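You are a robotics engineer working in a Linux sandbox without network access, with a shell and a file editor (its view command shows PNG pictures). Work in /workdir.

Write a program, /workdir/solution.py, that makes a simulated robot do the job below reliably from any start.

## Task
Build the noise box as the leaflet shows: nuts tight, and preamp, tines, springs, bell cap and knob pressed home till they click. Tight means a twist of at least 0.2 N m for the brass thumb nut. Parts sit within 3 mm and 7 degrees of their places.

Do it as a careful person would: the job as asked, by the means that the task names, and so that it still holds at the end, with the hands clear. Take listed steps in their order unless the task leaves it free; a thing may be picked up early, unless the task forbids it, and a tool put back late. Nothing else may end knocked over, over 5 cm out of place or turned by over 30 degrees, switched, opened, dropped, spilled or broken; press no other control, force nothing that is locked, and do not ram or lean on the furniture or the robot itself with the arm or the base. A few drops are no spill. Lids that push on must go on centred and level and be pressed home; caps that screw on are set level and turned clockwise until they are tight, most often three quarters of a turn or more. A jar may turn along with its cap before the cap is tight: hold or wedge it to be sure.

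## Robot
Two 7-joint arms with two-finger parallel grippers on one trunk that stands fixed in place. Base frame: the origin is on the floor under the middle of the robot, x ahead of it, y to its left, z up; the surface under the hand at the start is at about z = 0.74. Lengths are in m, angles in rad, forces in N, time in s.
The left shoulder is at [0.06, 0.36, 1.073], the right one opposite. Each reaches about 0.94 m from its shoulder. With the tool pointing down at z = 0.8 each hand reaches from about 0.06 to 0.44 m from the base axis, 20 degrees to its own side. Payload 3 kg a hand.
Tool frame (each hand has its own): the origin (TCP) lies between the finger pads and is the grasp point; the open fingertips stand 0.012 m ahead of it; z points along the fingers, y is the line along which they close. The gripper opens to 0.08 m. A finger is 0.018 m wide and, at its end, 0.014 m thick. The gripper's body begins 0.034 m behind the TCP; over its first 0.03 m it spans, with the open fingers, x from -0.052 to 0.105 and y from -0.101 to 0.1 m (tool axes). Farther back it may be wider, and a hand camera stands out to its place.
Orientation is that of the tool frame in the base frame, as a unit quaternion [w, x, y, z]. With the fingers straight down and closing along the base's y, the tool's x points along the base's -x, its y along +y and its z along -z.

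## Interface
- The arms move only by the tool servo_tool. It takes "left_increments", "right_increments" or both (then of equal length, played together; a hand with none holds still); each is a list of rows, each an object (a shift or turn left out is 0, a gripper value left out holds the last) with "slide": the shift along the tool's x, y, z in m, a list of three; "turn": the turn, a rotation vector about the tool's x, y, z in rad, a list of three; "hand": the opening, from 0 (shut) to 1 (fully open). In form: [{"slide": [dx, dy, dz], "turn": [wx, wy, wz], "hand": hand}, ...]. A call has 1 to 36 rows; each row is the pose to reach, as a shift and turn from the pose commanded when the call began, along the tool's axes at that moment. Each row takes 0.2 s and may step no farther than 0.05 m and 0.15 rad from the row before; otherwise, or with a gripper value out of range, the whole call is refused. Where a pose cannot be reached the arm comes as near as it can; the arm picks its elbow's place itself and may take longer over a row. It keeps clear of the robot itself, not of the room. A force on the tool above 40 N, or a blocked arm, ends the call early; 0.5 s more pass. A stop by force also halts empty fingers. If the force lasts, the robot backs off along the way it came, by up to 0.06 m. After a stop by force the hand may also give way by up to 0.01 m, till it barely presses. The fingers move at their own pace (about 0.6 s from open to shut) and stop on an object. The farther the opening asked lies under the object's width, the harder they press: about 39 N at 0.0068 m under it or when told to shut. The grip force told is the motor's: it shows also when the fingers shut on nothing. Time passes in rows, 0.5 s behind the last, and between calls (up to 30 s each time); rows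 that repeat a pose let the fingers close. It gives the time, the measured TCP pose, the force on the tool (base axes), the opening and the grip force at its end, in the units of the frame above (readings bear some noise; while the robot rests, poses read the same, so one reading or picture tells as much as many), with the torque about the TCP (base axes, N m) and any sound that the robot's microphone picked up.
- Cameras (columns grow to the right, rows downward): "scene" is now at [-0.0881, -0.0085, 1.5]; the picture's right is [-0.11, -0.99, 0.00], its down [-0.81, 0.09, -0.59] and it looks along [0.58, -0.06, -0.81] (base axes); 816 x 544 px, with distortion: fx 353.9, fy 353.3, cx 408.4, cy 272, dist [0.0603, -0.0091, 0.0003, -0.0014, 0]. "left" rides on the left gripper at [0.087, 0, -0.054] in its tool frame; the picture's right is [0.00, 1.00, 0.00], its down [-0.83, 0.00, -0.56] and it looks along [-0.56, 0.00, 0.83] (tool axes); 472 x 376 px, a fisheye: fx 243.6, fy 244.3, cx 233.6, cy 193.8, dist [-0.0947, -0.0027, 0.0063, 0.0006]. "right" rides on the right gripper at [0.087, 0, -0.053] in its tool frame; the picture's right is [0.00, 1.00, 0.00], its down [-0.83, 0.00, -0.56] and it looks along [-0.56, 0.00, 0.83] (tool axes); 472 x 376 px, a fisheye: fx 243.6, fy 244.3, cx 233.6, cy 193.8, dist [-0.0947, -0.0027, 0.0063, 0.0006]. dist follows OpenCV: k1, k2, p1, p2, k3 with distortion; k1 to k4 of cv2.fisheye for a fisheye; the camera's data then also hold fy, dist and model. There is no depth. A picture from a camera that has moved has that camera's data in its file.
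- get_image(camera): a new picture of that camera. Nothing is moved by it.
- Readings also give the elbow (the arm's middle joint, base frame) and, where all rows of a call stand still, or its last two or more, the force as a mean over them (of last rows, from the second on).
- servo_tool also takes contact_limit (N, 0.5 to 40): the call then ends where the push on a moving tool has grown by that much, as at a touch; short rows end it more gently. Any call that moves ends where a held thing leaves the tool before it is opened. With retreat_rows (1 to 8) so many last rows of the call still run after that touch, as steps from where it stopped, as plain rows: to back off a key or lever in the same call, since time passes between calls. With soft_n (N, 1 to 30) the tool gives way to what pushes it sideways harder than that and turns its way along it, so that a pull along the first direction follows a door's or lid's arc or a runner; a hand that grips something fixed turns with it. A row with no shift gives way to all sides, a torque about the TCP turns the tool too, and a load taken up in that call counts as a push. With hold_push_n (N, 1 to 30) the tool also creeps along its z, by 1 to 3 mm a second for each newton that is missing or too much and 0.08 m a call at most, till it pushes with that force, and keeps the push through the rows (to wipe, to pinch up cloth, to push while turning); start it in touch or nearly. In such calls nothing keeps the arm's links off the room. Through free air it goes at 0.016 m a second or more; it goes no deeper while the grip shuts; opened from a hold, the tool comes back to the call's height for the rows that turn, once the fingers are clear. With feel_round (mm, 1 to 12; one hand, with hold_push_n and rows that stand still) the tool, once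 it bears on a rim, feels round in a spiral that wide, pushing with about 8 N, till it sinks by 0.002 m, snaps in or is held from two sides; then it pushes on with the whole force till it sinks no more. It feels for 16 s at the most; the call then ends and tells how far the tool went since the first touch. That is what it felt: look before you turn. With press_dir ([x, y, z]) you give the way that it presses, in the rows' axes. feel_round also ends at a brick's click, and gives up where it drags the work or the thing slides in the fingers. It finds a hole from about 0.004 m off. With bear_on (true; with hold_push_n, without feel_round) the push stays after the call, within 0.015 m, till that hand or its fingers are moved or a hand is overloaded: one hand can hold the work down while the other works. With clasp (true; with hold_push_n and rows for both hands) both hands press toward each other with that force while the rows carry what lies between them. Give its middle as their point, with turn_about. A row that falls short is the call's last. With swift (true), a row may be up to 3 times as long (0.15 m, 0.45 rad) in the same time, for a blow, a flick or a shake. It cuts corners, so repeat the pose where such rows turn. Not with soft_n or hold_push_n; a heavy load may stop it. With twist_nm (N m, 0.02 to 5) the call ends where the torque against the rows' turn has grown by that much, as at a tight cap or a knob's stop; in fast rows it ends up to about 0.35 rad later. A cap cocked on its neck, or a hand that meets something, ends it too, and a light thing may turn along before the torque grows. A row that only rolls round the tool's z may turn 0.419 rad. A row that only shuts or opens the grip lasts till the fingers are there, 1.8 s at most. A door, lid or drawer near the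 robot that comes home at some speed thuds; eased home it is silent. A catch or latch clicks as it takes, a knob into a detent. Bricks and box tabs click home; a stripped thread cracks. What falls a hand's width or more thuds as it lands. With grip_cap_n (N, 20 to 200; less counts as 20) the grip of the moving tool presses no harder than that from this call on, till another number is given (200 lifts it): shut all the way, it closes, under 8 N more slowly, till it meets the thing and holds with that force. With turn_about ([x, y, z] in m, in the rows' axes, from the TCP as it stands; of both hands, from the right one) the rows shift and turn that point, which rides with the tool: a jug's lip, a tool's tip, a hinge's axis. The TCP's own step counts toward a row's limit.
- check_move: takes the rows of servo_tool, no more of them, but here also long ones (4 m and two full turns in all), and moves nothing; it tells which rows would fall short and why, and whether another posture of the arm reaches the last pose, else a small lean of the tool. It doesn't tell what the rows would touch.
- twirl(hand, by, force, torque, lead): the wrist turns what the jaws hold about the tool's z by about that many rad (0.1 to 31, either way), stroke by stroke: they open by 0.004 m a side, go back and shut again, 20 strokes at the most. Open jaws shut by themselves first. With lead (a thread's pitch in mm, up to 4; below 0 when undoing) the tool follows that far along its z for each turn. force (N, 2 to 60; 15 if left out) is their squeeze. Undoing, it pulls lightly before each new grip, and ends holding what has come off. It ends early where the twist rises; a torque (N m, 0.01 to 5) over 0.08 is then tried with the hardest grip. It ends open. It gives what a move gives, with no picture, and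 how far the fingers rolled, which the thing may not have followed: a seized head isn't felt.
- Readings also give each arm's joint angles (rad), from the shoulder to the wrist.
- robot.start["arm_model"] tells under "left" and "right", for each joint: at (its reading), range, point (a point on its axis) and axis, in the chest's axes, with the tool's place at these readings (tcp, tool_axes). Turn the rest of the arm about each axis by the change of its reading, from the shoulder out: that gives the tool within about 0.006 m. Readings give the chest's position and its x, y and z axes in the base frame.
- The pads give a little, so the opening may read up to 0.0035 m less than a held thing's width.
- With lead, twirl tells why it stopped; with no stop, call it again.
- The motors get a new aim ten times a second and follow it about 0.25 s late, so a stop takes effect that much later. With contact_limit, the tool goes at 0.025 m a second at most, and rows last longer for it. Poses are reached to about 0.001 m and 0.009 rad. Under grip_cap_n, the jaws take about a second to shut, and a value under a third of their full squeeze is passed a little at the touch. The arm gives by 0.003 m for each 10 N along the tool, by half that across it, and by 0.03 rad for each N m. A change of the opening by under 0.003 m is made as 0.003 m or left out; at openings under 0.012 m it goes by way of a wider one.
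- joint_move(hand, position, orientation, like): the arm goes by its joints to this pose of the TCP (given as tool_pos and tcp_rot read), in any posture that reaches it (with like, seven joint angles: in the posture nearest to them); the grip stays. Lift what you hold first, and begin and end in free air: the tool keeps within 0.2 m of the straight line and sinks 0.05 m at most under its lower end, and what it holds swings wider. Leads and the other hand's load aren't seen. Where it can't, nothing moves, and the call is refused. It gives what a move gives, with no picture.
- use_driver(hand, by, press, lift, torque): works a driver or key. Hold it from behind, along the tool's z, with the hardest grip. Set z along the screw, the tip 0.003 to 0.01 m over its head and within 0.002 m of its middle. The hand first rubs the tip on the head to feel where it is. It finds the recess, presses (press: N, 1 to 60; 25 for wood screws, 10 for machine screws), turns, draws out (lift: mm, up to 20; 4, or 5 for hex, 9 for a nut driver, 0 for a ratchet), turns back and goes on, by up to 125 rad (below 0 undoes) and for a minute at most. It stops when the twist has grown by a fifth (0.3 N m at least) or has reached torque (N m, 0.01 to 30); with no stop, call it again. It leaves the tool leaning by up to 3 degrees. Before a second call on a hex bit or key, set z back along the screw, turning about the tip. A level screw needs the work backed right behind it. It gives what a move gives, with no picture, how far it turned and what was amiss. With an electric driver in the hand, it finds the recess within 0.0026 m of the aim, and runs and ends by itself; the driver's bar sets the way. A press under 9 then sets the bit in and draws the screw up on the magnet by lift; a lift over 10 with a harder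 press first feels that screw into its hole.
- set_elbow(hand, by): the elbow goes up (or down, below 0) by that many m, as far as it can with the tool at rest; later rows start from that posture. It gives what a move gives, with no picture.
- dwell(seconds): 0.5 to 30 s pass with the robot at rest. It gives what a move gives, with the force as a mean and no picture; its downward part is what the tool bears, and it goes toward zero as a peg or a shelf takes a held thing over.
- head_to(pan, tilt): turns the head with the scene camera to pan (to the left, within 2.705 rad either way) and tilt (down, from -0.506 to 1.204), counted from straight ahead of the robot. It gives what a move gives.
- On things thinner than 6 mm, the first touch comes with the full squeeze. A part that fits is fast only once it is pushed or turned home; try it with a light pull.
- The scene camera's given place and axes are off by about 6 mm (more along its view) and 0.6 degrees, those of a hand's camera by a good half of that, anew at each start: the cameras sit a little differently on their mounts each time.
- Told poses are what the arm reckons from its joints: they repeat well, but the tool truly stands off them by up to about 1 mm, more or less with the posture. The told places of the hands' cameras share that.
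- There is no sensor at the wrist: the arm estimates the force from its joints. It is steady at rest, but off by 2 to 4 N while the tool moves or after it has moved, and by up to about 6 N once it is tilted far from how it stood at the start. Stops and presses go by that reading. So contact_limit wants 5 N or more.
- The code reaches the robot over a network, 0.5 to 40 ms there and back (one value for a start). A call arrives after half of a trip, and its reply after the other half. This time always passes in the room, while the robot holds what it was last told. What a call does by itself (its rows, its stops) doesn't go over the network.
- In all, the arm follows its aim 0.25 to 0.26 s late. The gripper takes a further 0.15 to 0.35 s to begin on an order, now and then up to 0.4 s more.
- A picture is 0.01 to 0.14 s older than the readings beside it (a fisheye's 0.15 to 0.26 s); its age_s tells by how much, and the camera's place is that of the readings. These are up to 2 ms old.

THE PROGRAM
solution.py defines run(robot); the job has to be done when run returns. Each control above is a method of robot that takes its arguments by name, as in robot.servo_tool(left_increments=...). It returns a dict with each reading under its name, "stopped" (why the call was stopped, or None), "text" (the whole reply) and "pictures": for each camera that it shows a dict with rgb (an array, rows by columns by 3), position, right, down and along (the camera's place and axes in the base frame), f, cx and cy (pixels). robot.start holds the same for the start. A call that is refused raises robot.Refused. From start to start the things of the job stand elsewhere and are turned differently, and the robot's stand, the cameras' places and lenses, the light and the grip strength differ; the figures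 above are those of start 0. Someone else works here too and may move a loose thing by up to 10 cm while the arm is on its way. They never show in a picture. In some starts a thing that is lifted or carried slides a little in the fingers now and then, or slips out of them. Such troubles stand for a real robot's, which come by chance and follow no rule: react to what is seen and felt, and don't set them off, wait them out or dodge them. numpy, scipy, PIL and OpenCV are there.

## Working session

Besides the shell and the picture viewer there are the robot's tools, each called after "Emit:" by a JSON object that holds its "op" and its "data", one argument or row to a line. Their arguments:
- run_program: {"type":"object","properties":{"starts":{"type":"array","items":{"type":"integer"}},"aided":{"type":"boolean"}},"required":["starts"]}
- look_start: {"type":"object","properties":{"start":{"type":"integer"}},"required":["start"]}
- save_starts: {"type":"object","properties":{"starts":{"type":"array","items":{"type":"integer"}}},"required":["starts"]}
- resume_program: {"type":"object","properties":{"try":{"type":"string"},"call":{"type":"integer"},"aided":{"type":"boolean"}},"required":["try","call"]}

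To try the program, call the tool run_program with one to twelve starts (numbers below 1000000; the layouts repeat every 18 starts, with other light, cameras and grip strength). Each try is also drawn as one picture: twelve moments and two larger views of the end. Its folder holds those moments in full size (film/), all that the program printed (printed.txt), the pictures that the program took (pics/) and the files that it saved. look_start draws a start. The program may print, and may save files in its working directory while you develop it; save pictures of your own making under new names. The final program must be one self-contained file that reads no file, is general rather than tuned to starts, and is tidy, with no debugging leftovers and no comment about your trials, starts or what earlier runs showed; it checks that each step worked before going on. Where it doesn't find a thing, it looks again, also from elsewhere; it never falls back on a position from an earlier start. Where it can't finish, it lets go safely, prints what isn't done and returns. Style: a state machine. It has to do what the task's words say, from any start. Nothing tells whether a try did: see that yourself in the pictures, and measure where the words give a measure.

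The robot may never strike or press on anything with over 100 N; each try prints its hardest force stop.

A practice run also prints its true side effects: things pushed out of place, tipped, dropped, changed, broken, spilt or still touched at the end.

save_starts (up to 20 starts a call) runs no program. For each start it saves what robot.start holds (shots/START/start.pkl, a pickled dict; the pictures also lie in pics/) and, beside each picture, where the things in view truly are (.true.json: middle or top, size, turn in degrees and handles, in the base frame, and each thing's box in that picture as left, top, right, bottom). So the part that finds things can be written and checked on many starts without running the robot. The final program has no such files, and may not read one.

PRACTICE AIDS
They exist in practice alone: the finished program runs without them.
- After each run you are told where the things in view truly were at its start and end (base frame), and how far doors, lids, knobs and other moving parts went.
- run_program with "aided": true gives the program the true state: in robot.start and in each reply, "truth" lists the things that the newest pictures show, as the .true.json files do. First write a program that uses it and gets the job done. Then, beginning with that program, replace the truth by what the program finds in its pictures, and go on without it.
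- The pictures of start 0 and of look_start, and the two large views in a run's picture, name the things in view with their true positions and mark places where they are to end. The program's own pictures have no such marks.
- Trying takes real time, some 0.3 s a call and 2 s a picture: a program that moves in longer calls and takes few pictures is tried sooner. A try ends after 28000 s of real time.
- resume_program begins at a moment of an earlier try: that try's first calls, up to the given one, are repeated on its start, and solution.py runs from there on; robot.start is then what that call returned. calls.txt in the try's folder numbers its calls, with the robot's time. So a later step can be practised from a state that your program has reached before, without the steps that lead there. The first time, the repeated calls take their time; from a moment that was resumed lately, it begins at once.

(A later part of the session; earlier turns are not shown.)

```bash
cd /workdir; cat dev/src/60_arm.py; sed -n 1,300p dev/src/80_build.py; sed -n 420,600p dev/src/80_build.py
```

```text
# ----------------------------------------------------------------------------------------- arms

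class Arm:
    """One arm: its readings, its camera, and moves that keep clear of the terrain."""

    OPEN, STIFFNESS = 0.08, 2900.0

    def __init__(self, robot, side):
        self.robot, self.side, self.mount = robot, side, Mount()
        self.kinematics = Kinematics(robot.start, side)
        self.outward, self.refused = 1 if side == "left" else -1, []
        self.parking = np.array([0.4 if side == "left" else -0.1, -0.75, 0, 2.2, 0, 1.2, self.kinematics.rest[6]])
        self.other, self.load, self.clicked = None, np.zeros((0, 3)), False
        self.read(robot.start)
        self.last_free = self.q

    def read(self, reply):
        w, x, y, z = reply[f"{self.side}_tcp_rot"]
        self.tool = pose(Rotation.from_quat([x, y, z, w]).as_matrix(), reply[f"{self.side}_tool_pos"])
        self.q = np.array(reply[f"{self.side}_joint angles"])
        self.force = np.array(reply[f"{self.side}_contact_force"])
        self.opening, self.clock = reply[f"{self.side}_opening"], reply["clock"]
        self.stopped = reply.get("stopped") or ""
        self.clicked |= any(sound in str(reply.get("heard")) for sound in ("snap", "click"))
        self.short = any("out of reach" in key for key in reply)

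    def look(self):
        self.read(self.robot.dwell(seconds=0.5))
        picture = self.robot.get_image(camera=self.side)["pictures"][self.side]
        return View(picture, self.mount, self.tool, self.opening)

    def play(self, rows, **options):
        self.read(self.robot.servo_tool(**{f"{self.side}_increments": rows}, **options))

    def slide(self, goal, step=0.04, opening=None, **options):
        """Moves the tool in a straight line; tells whether it got there without a stop."""
        change = inverse(self.tool) @ goal
        slide, twist = place(change), rotation_vector(change[:3, :3])
        count = min(36, max(1, math.ceil(max(gap(slide, 0) / step, gap(twist, 0) / 0.14))))
        hand = {} if opening is None else {"hand": min(1.0, opening / self.OPEN)}
        self.play([{"slide": (slide * k / count).tolist(), "turn": (twist * k / count).tolist(), **hand}
                   for k in range(1, count + 1)], **options)
        return not self.stopped and not self.short

    def go(self, goal, **options):
        if not self.slide(goal, **options) and (self.stopped or gap(place(self.tool), place(goal)) > 0.005):
            raise Trouble(self.stopped or f"the {self.side} arm falls short")

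    def rise(self, height, **options):
        self.go(along(Z, height) @ self.tool, **options)

    def lower(self, height):
        """Sinks slowly by a height or till it touches."""
        arrived = self.slide(along(Z, -height) @ self.tool, 2 * MM, contact_limit=7)
        if not arrived and "as was asked" not in self.stopped:
            raise Trouble(self.stopped or f"the {self.side} arm falls short")

    def press(self, force, **options):
        """Pushes straight down, and takes the push off again."""
        self.play([{"slide": [0, 0, 0]}] * 6, hold_push_n=force, press_dir=(-self.tool[2, :3]).tolist(), **options)
        if self.force[2] > 5:
            self.slide(along(Z, self.force[2] / self.STIFFNESS) @ self.tool, 5 * MM)

    @property
    def rolled(self):
        return self.kinematics.roll_sense * self.q[6]

    def roll(self, angle, opening, step=0.41, **options):
        """Sets the fingers, then turns the hand about its axis."""
        count = math.ceil(abs(angle) / step)
        turns = [{"turn": [0, 0, angle * (k + 1) / count]} for k in range(count)]
        self.play([{"hand": opening / self.OPEN}] + turns, **options)
        if self.short:
            raise Trouble(f"the {self.side} hand cannot turn that far")

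    def grip(self, opening, **options):
        self.play([{"hand": min(1.0, opening / self.OPEN)}], **options)

    def swing(self, q):
        """Goes to a posture by the joints, in stages over which the tool keeps near a straight line."""
        tools = self.kinematics.forward(np.linspace(self.q, q, 21))[0]
        goal, path = tools[-1], place(tools)
        chord = np.linspace(path[0], path[-1], 21)
        if gap(path, chord).max() > 0.15 or chord[:, 2].min() - path[:, 2].min() > 0.03:
            self.swing((self.q + q) / 2)
            return self.swing(q)
        x, y, z, w = Rotation.from_matrix(goal[:3, :3]).as_quat().tolist()
        try:
            self.read(self.robot.joint_move(hand=self.side, position=place(goal).tolist(),
                                            orientation=[w, x, y, z], like=q.tolist()))
        except self.robot.Refused:
            self.refused.append(q)
            raise
        if self.stopped:
            self.refused.append(q)
            raise Trouble(self.stopped)
        self.last_free = self.q

    def back_out(self):
        """Gets the hand up from wherever it is stuck."""
        if not self.slide(along(Z, 0.05) @ self.tool, 0.01) and "blocked" in self.stopped:
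            self.swing(self.last_free)

    @property
    def parked(self):
        return np.abs(self.q - self.parking)[:6].max() < 0.35

    def room(self, q, terrain, other):
        """The least gap between the arm's links and the robot or the terrain."""
        balls = self.kinematics.balls(q)
        room = self.kinematics.room(balls, self.other.kinematics.balls(other[None]))
        return np.minimum(room, terrain.room(balls))

    def postures(self, goals, terrain, lift=0.0):
        """The best posture for each goal that also allows a lift, and its cost."""
        kinematics, count = self.kinematics, len(goals)
        seeds = np.vstack([kinematics.seeds(goals, swivel) for swivel in (0.0, 0.8, -0.8)])
        goals = np.tile(goals, (3, 1, 1))
        q, reached = kinematics.solve(goals, seeds)
        high, lifted = kinematics.solve(along(Z, lift) @ goals, q, False, 5)
        room = np.minimum(*(self.room(k, terrain, self.other.parking) for k in (q, high)))
        cost = np.maximum(kinematics.strain(q)[0], kinematics.strain(high)[0])
        cost += 20 * np.maximum(0.03 - room, 0) + 0.04 * np.abs(q - self.q).max(1)
        cost += 2.5 * np.maximum(-self.outward * goals[:, 1, 3] - 0.15, 0)
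        cost += sum(1.5 * (np.abs(q - refused)[:, :6].max(1) < 0.4) for refused in self.refused)
        cost = np.where(reached & lifted & (room > 0), cost, np.inf).reshape(3, count)
        return q.reshape(3, count, 7)[cost.argmin(0), np.arange(count)], cost.min(0) + 0.1 * (not self.other.parked)

    def best_posture(self, goals, costs, terrain, lift=0.0):
        """The cheapest of the goals to reach: its cost, the goal and the posture."""
        keep = np.argsort(costs)[:60]
        q, strain = self.postures(goals[keep], terrain, lift)
        best = np.argmin(costs[keep] + strain)
        return costs[keep][best] + strain[best], goals[keep][best], q[best]

    def way_is_clear(self, postures, terrain, margin):
        path = np.vstack([np.linspace(a, b, 4 + int(np.abs(b - a).max() / 0.06))
                          for a, b in zip(postures, postures[1:])])
        points = apply(self.kinematics.forward(path)[0], np.vstack([HAND_HULL, self.load]))
        room = self.room(path, terrain, self.other.q)
        return terrain.above(points, margin).min() > 0.7 * margin * MM and room.min() > min(room[0], 0) - 0.006

    def raised(self, q):
        """Heights by which the tool can rise from a posture, with the postures there."""
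        heights = np.array([0, 0.03, 0.06, 0.1, 0.14, 0.2])
        goals = along(Z, heights) @ self.kinematics.forward(q[None])[0]
        high, reached = self.kinematics.solve(goals, np.tile(q, (len(heights), 1)), False, 10)
        return [(0.0, q)] + list(zip(heights[1:][reached[1:]], high[1:][reached[1:]]))

    def route(self, q, terrain):
        """The lowest clear way to a posture: the rise at first, postures to pass, and the descent."""
        high = self.kinematics.rest - [0, 0.45, 0, 0.1, 0, -0.1, 0]
        plain, detours = ([], [high], [self.parking]), (self.q + q + high) / 3 + DICE.normal(0, 0.25, (12, 1, 7))
        detours = detours.clip(self.kinematics.low + 0.3, self.kinematics.high - 0.3)
        for choices, margin in ((plain, 24), (plain, 14), (detours, 14)):
            ways = sorted(itertools.product(self.raised(self.q), choices, self.raised(q)),
                          key=lambda way: way[0][0] + len(way[1]) / 4 + way[2][0])
            for (rise, first), stations, (descent, last) in ways:
                if self.way_is_clear([first, *stations, last], terrain, margin):
                    return rise, [*stations, last], descent
        self.refused.append(q)
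        raise Trouble(f"the {self.side} arm finds no way")

    def travel(self, q, terrain, goal=None):
        """Brings the arm to a posture by a way that is clear, and the tool to the goal under it."""
        if q is not self.parking:
            self.other.park(terrain)
        rise, postures, descent = self.route(q, terrain)
        if rise:
            self.rise(rise)
        for posture in postures:
            self.swing(posture)
        if descent or goal is not None:
            self.go(along(Z, -descent) @ self.tool if goal is None else goal)

    def park(self, terrain):
        if not self.parked:
            self.travel(self.parking, terrain)


# -------------------------------------------------------------------------------- state machine

@dataclass
class Job:
    """One part to fit: where it sits on its host, in millimetres, and how it goes on.

    It first meets the host entry over its seat, and is in its hole once it is lower than inside.
    """

    kind: Kind
    host: Kind
    seat: tuple
    entry: float
    inside: float
    clicks: bool = False

    @property
    def stuck(self):
        """A part that stays higher than this stands on its host, and may have been pressed up in the fingers."""
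        return min(self.inside, 7) if self.clicks else self.inside


THREAD = 6.0
JOBS = [Job(BATTERY, CASE, (*BATTERY_FRAME, FLOOR), 5, 2.5),
        Job(PREAMP, CASE, (*PREAMP_FRAME, FLOOR), 5, 4, clicks=True),
        Job(PUCK, CASE, (*PUCK_FRAME, FLOOR), 5, 2.5),
        Job(BOARD, CASE, (0, 0, DECK), 22, 19),
        *[Job(NUT, CASE, (*STUDS[k], DECK + THREAD), 11, 7) for k in (0, 3, 2, 1)],
        *[Job(SPRING, BOARD, (*peg, 2), 9.5, 7, clicks=True) for peg in PEGS],
        *[Job(tine, BOARD, (*hole, 3.5), 14.5, 11, clicks=True) for tine, hole in zip(TINE, HOLES)],
        Job(BELL, BOARD, (*POST, 10), 13, 9),
        Job(KNOB, BOARD, (*SHAFT, 1), 10, 7.5, clicks=True),
        Job(CAP, BOARD, (*POST, 28), 9, 6.5, clicks=True)]


class State(Enum):
    SURVEY = auto()
    FIND_BOX = auto()
    CHOOSE = auto()
    SEARCH = auto()
    LOCATE = auto()
    PICK = auto()
    CARRY = auto()
    SET_DOWN = auto()
    ALIGN = auto()
    INSERT = auto()
    VERIFY = auto()
    TIGHTEN = auto()
    RECOVER = auto()
    FINISH = auto()
    DONE = auto()


class Builder:
    """The state machine. Each state is the method of its name, which returns the next state."""

    PATIENCE, TIME_LIMIT = 22, 3600
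    STATIONS = [(-0.42, -0.11), (-0.42, 0.09), (-0.21, 0.09), (-0.21, -0.11), (0.0, -0.11),
                (0.0, 0.09), (0.21, 0.09), (0.42, 0.09), (0.42, -0.11), (0.21, -0.11)]

    def __init__(self, robot):
        self.robot = robot
        self.arms = left, right = Arm(robot, "left"), Arm(robot, "right")
        left.other, right.other = right, left
        self.arm, self.world, self.jobs = left, None, list(JOBS)
        self.part = self.origin = self.held = self.width = None
        self.surveyed, self.box_lost, self.setbacks, self.misses = False, False, 0, 0
        self.last_seen, self.turned, self.shunned, self.mirages = None, 0.0, [], []

    def run(self):
        state = State.SURVEY
        while state is not State.DONE:
            try:
                state = getattr(self, state.name.lower())()
            except (Trouble, self.robot.Refused) as trouble:
                print(f"{self.job.kind.name}, {state.name.lower()}: {trouble}")
                state, self.setbacks = State.RECOVER, self.setbacks + 1
            late = max(arm.clock for arm in self.arms) > self.TIME_LIMIT
            if (self.setbacks > self.PATIENCE or late) and state is not State.DONE:
                state = State.FINISH

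    @property
    def job(self):
        return self.jobs[0]

    @property
    def seat(self):
        host = next(body for body in self.world.assembly if body.kind is self.job.host)
        return host.pose @ shift(MM * np.array(self.job.seat))

    @property
    def height_left(self):
        """How far the held part is over its seat."""
        return (self.arm.tool @ self.held)[2, 3] - self.seat[2, 3]

    @property
    def waiting_height(self):
        """Millimetres over the seat at which the part clears its host, even if it has slid to the fingertips."""
        return self.job.entry + np.clip(14 - self.arm.load[:, 2].min(initial=2 * MM) / MM, 12, 26)

    def visit(self, tools, costs, arms=None):
        """Takes a picture from the best of some tool poses, or returns None if none is in reach."""
        terrain = self.world.terrain()
        costs = np.where(terrain.above(apply(tools, HAND_HULL), 24).min(1) > 0.02, costs, np.inf)
        options = [(*arm.best_posture(tools, costs, terrain), arm) for arm in arms or self.arms]
        cost, _, q, arm = min(options, key=lambda option: option[0])
        if cost == np.inf:
            return None
        self.arm = arm
        arm.travel(q, terrain)
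        return arm.look()

    def look_down(self, x, y, arms=None, height=0.28):
        return self.visit(*overhead(place(self.world.mat @ shift([x, y, height]))), arms)

    def track(self, view, carried=()):
        self.box_lost = self.world.track([view], carried) < IN_SIGHT
        if self.box_lost:
            raise Trouble("the box is not where it was")

    def look_closely(self, body, earlier=()):
        """Two more pictures of a body, from different sides."""
        views, terrain = list(earlier), self.world.terrain()
        for _ in range(2):
            views.append(self.visit(*viewpoints(body.centre, body.shape.radius, terrain, views)))
            if views[-1] is None:
                raise Trouble("no way to look at it")
        return views[-2:]

    # ---- finding things

    def survey(self):
        self.world, views = World(self.find_mat()), []
        for arm, stations in zip(self.arms, (self.STATIONS[:5], self.STATIONS[:4:-1])):
            seen = [view for view in (self.look_down(x, y, [arm]) for x, y in stations) if view]
            views += seen + self.calibrate_camera(arm, seen)
        self.world.explore(views)
        self.surveyed, self.setbacks = True, 0
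        return State.CHOOSE

    def find_mat(self):
        picture = self.robot.start["pictures"]["scene"]
        for pan, tilt_down in ((0.0, 0.95), (-0.35, 0.95), (0.35, 0.95), (0.0, 0.7), (0.0, 1.15)):
            level = along(Z, TABLE + MAT_THICKNESS)
            mat = Chart([View(picture, Mount())], level, (0.1, 1.0), (-0.9, 0.7)).mat()
            if mat is not None:
                return mat
            self.robot.head_to(pan=pan, tilt=tilt_down)
            picture = self.robot.get_image(camera="scene")["pictures"]["scene"]
        raise Trouble("the mat is not in sight")

    def calibrate_camera(self, arm, seen):
        """Looks at the case with the hand turned various ways, to learn how the camera sits."""
        case = self.world.case
        self.world.find_box(best_views(place(self.world.mat), seen, [], 2))
        views, over = best_views(case.centre, seen, [], 1), shift(place(case.pose) + 0.165 * Z)
        for yaw, pitch in ((0, 0), (0.7, 0), (1.5, 0), (-0.7, 0), (-1.5, 0), (0, 0.45), (0, -0.25)):
            tool = along(X, 0.12 * pitch) @ over @ tool_down(yaw, pitch)
            views.append(self.visit(*aslant(tool, 0.15, arm.kinematics.shoulder), [arm]))
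        views = [view for view in views if view]
        for guess in (case.pose, case.pose @ CASE.twin):
            case.pose, arm.mount.offset = guess, np.zeros(6)
            if len(views) > 4 and calibrate(case, views) > 0.55:
                return views[1:]
        raise Trouble(f"the {arm.side} camera does not agree with itself")

    def find_box(self):
        """Looks for the box from above after it has been lost from sight."""
        arms = self.arms if self.held is None else [self.arm]
        views = [view for view in (self.look_down(x, 0.0, arms, 0.36) for x in (-0.1, 0.1)) if view]
        if views:
            self.world.find_box(views)
            self.box_lost = self.world.track(views) < IN_SIGHT
        if self.box_lost:
            raise Trouble("the box is not in sight")
        return State.RECOVER

    def choose(self):
        if not self.jobs:
            return State.FINISH
        parts = [body for body in self.world.loose if body.kind is self.job.kind]
        if not parts or self.last_seen is not None and self.world.missing(self.job.kind):
            return State.SEARCH
        self.part = max(parts, key=self.priority)
        return State.LOCATE

    def priority(self, part):
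        """First comes a part that blocks the seat, then the one farthest back; trouble counts against it."""
        blocks = gap(part.centre[:2], place(self.seat)[:2]) < 0.06 and part.centre[2] > self.world.mat[2, 3] + RIM * MM
        return 2.5 * blocks + part.centre @ self.world.mat[:3, 1] - self.shunned.count(part)

    def search(self):
        """Looks all over the bench for a part, beginning where it was last seen."""
        world, kind, views = self.world, self.job.kind, []
        stations = self.STATIONS + DICE.uniform(-0.04, 0.04, (len(self.STATIONS), 2))
        if self.last_seen is not None:
            last = apply(inverse(world.mat), self.last_seen[None])[0, :2]
            stations = [last + [0.03, 0], last - [0.05, 0.04], *stations[np.argsort(gap(stations, last))]]
        self.last_seen = None
        for x, y in stations:
            view = self.look_down(x, y)
            if view is not None:
                views.append(view)
                world.track([view])
                if len(views) > 1 and self.spot(views[-4:], LIKELY):
                    return State.CHOOSE
        if self.spot(views, PLAUSIBLE):
            return State.CHOOSE
        self.mirages, self.setbacks = [], self.setbacks + 3
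        raise Trouble("it is nowhere in sight")

    def spot(self, views, least):
        """Whether the views show a missing part for the job, apart from what last proved not to be one."""
        world, known = self.world, len(self.world.loose)
        world.find([self.job.kind], views, world.ground(), self.mirages[-4:] + world.lookalikes(), least)
        return len(world.loose) > known

    def locate(self):
        """Measures the part from close by, and checks that its neighbours are where they were."""
        world, part, views = self.world, self.part, []
        self.last_seen = part.centre
        for _ in range(2 + (self.shunned.count(part) > 1)):
            views += self.look_closely(part, views)
            finder = Finder(part.kind, world.ground(), views, world.bodies_but(part))
            found, merit = finder.locate(place(part.pose @ along(Z, part.kind.height * MM)), [part.pose])
            if merit < 0.9 or merit > LIKELY and self.shunned.count(part) < 2:
                break
        if merit < PLAUSIBLE or merit < LIKELY and self.shunned.count(part) > 2:
            world.loose.remove(part)
            self.mirages.append(part)
            self.spot(views, LIKELY)
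            raise Trouble("it is not where it was")
        part.pose = found.pose
        world.review(part, views)
        return State.PICK

    # ---- handling things

    def pick(self):
        world, part = self.world, self.part
        self.shunned.append(part)
        grasp = plan_grasp(part, self.seat, self.arms, world)
        if grasp is None:
            raise Trouble("no way to take it")
        arm = self.arm = grasp.arm
        terrain, held = world.terrain(), inverse(grasp.tool) @ part.pose
        if part.kind is BOARD and self.hover_over_seat(held, grasp.width):  # the board will hide the case
            self.track(arm.look())
        self.hover(grasp.tool, grasp.q, terrain, opening=grasp.width + FINGER_GAP)
        level = tilt(part.pose) < DEG
        turns = [0.05, 0.05, 0.01 if part.kind.round else 1] if level else 1.5
        spread = leeway([1.5, 1.5, 0.15 if level else 0.4], turns)
        seen = Body(part.shape, part.pose)
        if refine(seen, [arm.look()], spread, shift(part.centre), world.bodies_but(part), (4, 3, 2, 1.5)) < 0.22:
            raise Trouble("it has moved")
        part.pose = seen.pose
        tool = part.pose @ inverse(held)
        arm.go(along(Z, 0.03) @ tool)
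        arm.go(tool, step=5 * MM, contact_limit=9)
        arm.grip(0.0, grip_cap_n=200)
        if not -4.5 < (arm.opening - grasp.width) / MM < 2 + 4 * grasp.relay or arm.opening < 2 * MM:
            arm.grip(grasp.width + FINGER_GAP)
            raise Trouble("the fingers missed it")
        self.take(held, grasp.width)
        arm.rise(0.03, step=0.01)
        self.check_hold()
        if part.kind is BOARD:
            world.clutter.append(world.footprint(part))
        self.setbacks += grasp.relay
        return State.SET_DOWN if grasp.relay else State.CARRY

    def hover(self, tool, q, terrain, height=HOVER, opening=None):
        """Brings the tool over a pose that a posture near q reaches."""
        goal = along(Z, height) @ tool
        self.arm.travel(self.arm.kinematics.solve(goal[None], q[None], False, 10)[0][0], terrain)
        if opening is not None:
            self.arm.grip(opening)

    def take(self, held, width):
        self.world.loose.remove(self.part)
        self.origin, self.held, self.width, self.misses = self.part.pose, held, width, 0
        self.arm.load, self.arm.clicked = apply(held, self.part.shape.tips), False

    def let_go(self):
        """Opens the fingers and draws them clear; the part counts as loose where it was left."""
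        self.part.pose = self.arm.tool @ self.held
        self.arm.grip(self.width + FINGER_GAP - 2 * MM)
        self.held, self.arm.load = None, self.arm.load[:0]
        self.world.loose.append(self.part)
        self.arm.rise(HOVER, step=0.012)

    def check_hold(self):
        self.last_seen = place(self.arm.tool)
        if self.arm.opening < max(self.width - 6 * MM, 2 * MM):
            self.held, self.arm.load = None, self.arm.load[:0]
            raise Trouble("it slipped out of the fingers")

    def hover_over_seat(self, held, width):
        arm.go(pose(tool[:3, :3], [*self.seat[:2, 3], tool[2, 3]]), step=5 * MM, contact_limit=9)
        start, resisted, tight = arm.rolled, 0, False
        for stroke in range(math.ceil(max(thread - self.turned, 0) / sweep) + 14):
            if stroke > 11 and self.turned < thread:  # many strokes make the box creep: aim anew
                arm.rise(HOVER, step=0.012)
                return State.TIGHTEN
            tight = resisted == 2
            feel = {"step": 0.1, "twist_nm": 0.25} if self.turned > thread and not tight else {}
            arm.roll(min(sweep, max(thread - self.turned, 0.9)), 0.0, grip_cap_n=34, **feel)
            if arm.opening < 0.02:
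                raise Trouble("the fingers missed the nut")
            if tight:
                break
            self.turned += arm.rolled - start
            resisted = resisted + 1 if "torque grew" in arm.stopped else 0
            arm.roll(start - arm.rolled, ROUND_THE_NUT)
        arm.grip(ROUND_THE_NUT)
        arm.rise(HOVER, step=0.012)
        if not tight or not self.sits(THREAD * MM):
            raise Trouble("the nut is not tight")
        self.part.pose = self.seat @ along(Z, -THREAD * MM)
        return self.next_job()

    def next_job(self):
        self.jobs.pop(0)
        self.part = self.last_seen = None
        self.setbacks, self.turned, self.shunned, self.mirages = 0, 0.0, [], []
        return State.CHOOSE

    # ---- getting out of trouble

    def recover(self):
        if self.held is not None:
            self.check_hold()
        elif self.arm.opening < 0.03:
            self.arm.grip(self.arm.opening + FINGER_GAP)
        if self.arm.tool[2, 3] < TABLE + 0.2:
            self.arm.back_out()
        if not self.surveyed:
            return State.SURVEY
        if self.box_lost:
            return State.FIND_BOX
        if self.held is not None:
            stands_alone = self.job.kind.tipping > 0
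            return State.SET_DOWN if self.misses >= (4 if stands_alone else 12) else State.CARRY
        return State.TIGHTEN if self.part in self.world.fitted else State.CHOOSE

    def finish(self):
        """Puts down what is still held, takes the hands clear and tells what is not done."""
        steps = [self.set_down] * (self.held is not None)
        steps += [lambda arm=arm: arm.park(self.world.terrain()) for arm in self.arms if self.world]
        for step in steps:
            try:
                step()
            except (Trouble, self.robot.Refused) as trouble:
                print(f"finishing: {trouble}")
        print("Not done: " + ", ".join(job.kind.name for job in self.jobs) if self.jobs else "The noise box is built.")
        return State.DONE


def run(robot):
    Builder(robot).run()
```

```bash
cd /workdir; cmp solution.py runs/030_start339/solution.py && echo "identical to the one that ran"; grep -n -i -E "open\(|imread|imwrite|pickle|truth|np\.load|debug|trial|start [0-9]|TODO" solution.py; grep -n "^import\|^from\|print(" solution.py; awk 'length>120' solution.py | wc -l; cat runs/030_start335/printed.txt
```

```text
identical to the one that ran
731:        trials = (poses[:, None] @ middle @ displacement(steps) @ inverse(middle)).reshape(-1, 4, 4)
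732:        merit = resemblance(sketch, trials, views, max(width * scale, 1.3 * MM)) - oddness(trials)
734:        poses, merit = trials[best], merit[best]
7:import copy
8:import functools
9:import itertools
10:import math
11:from dataclasses import dataclass
12:from enum import Enum, auto
14:import cv2
15:import numpy as np
16:from scipy.spatial.transform import Rotation
738:def upright_print(lines, shade, body, views):
1242:    def footprint(self, board):
1787:                print(f"{self.job.kind.name}, {state.name.lower()}: {trouble}")
1979:            world.clutter.append(world.footprint(part))
2184:                print(f"finishing: {trouble}")
2185:        print("Not done: " + ", ".join(job.kind.name for job in self.jobs) if self.jobs else "The noise box is built.")
0
The noise box is built.
```

View /workdir/runs/030_start335/film.png

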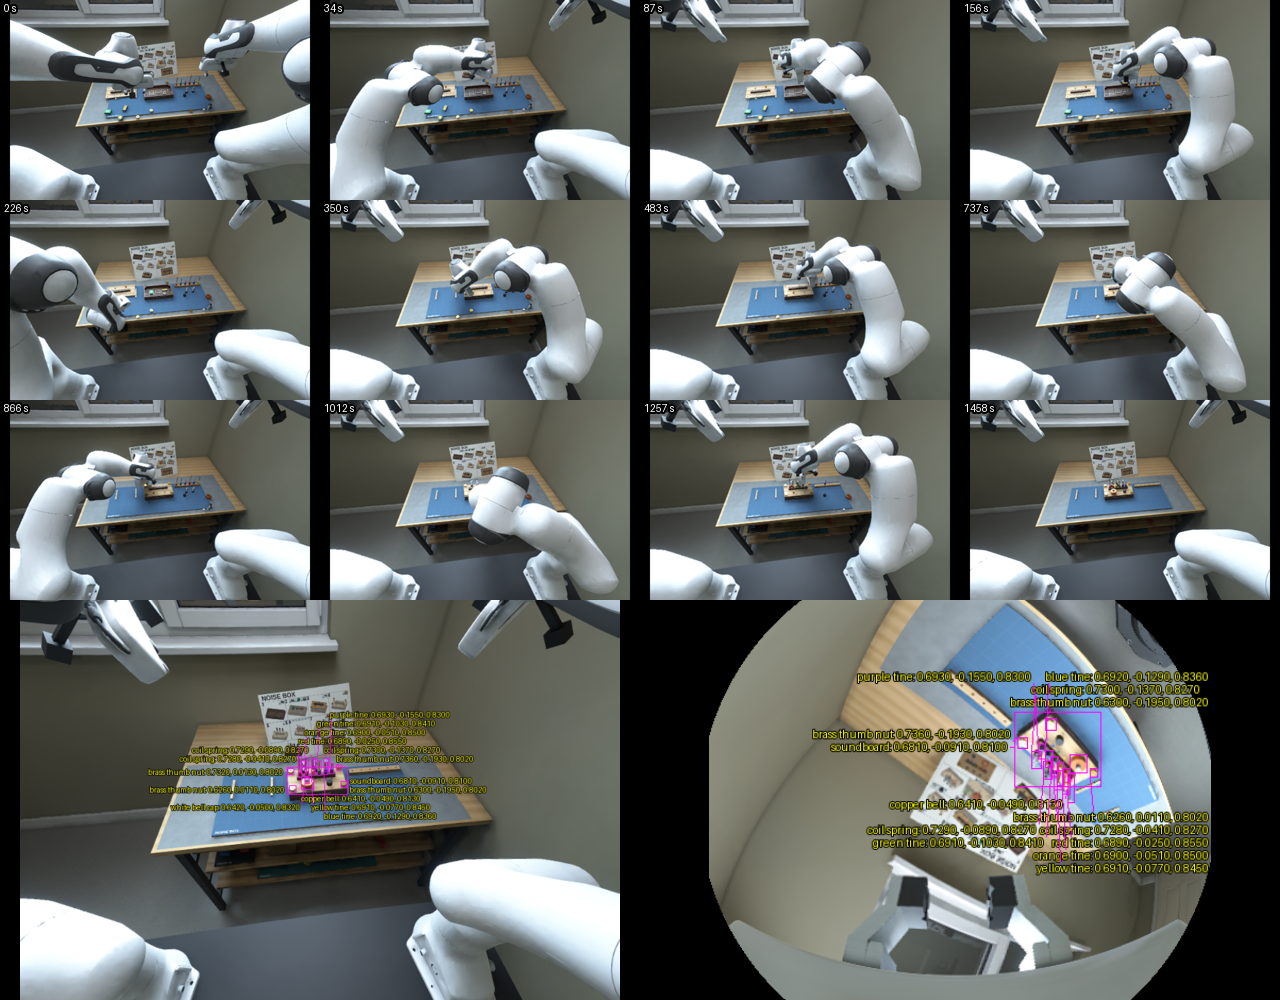

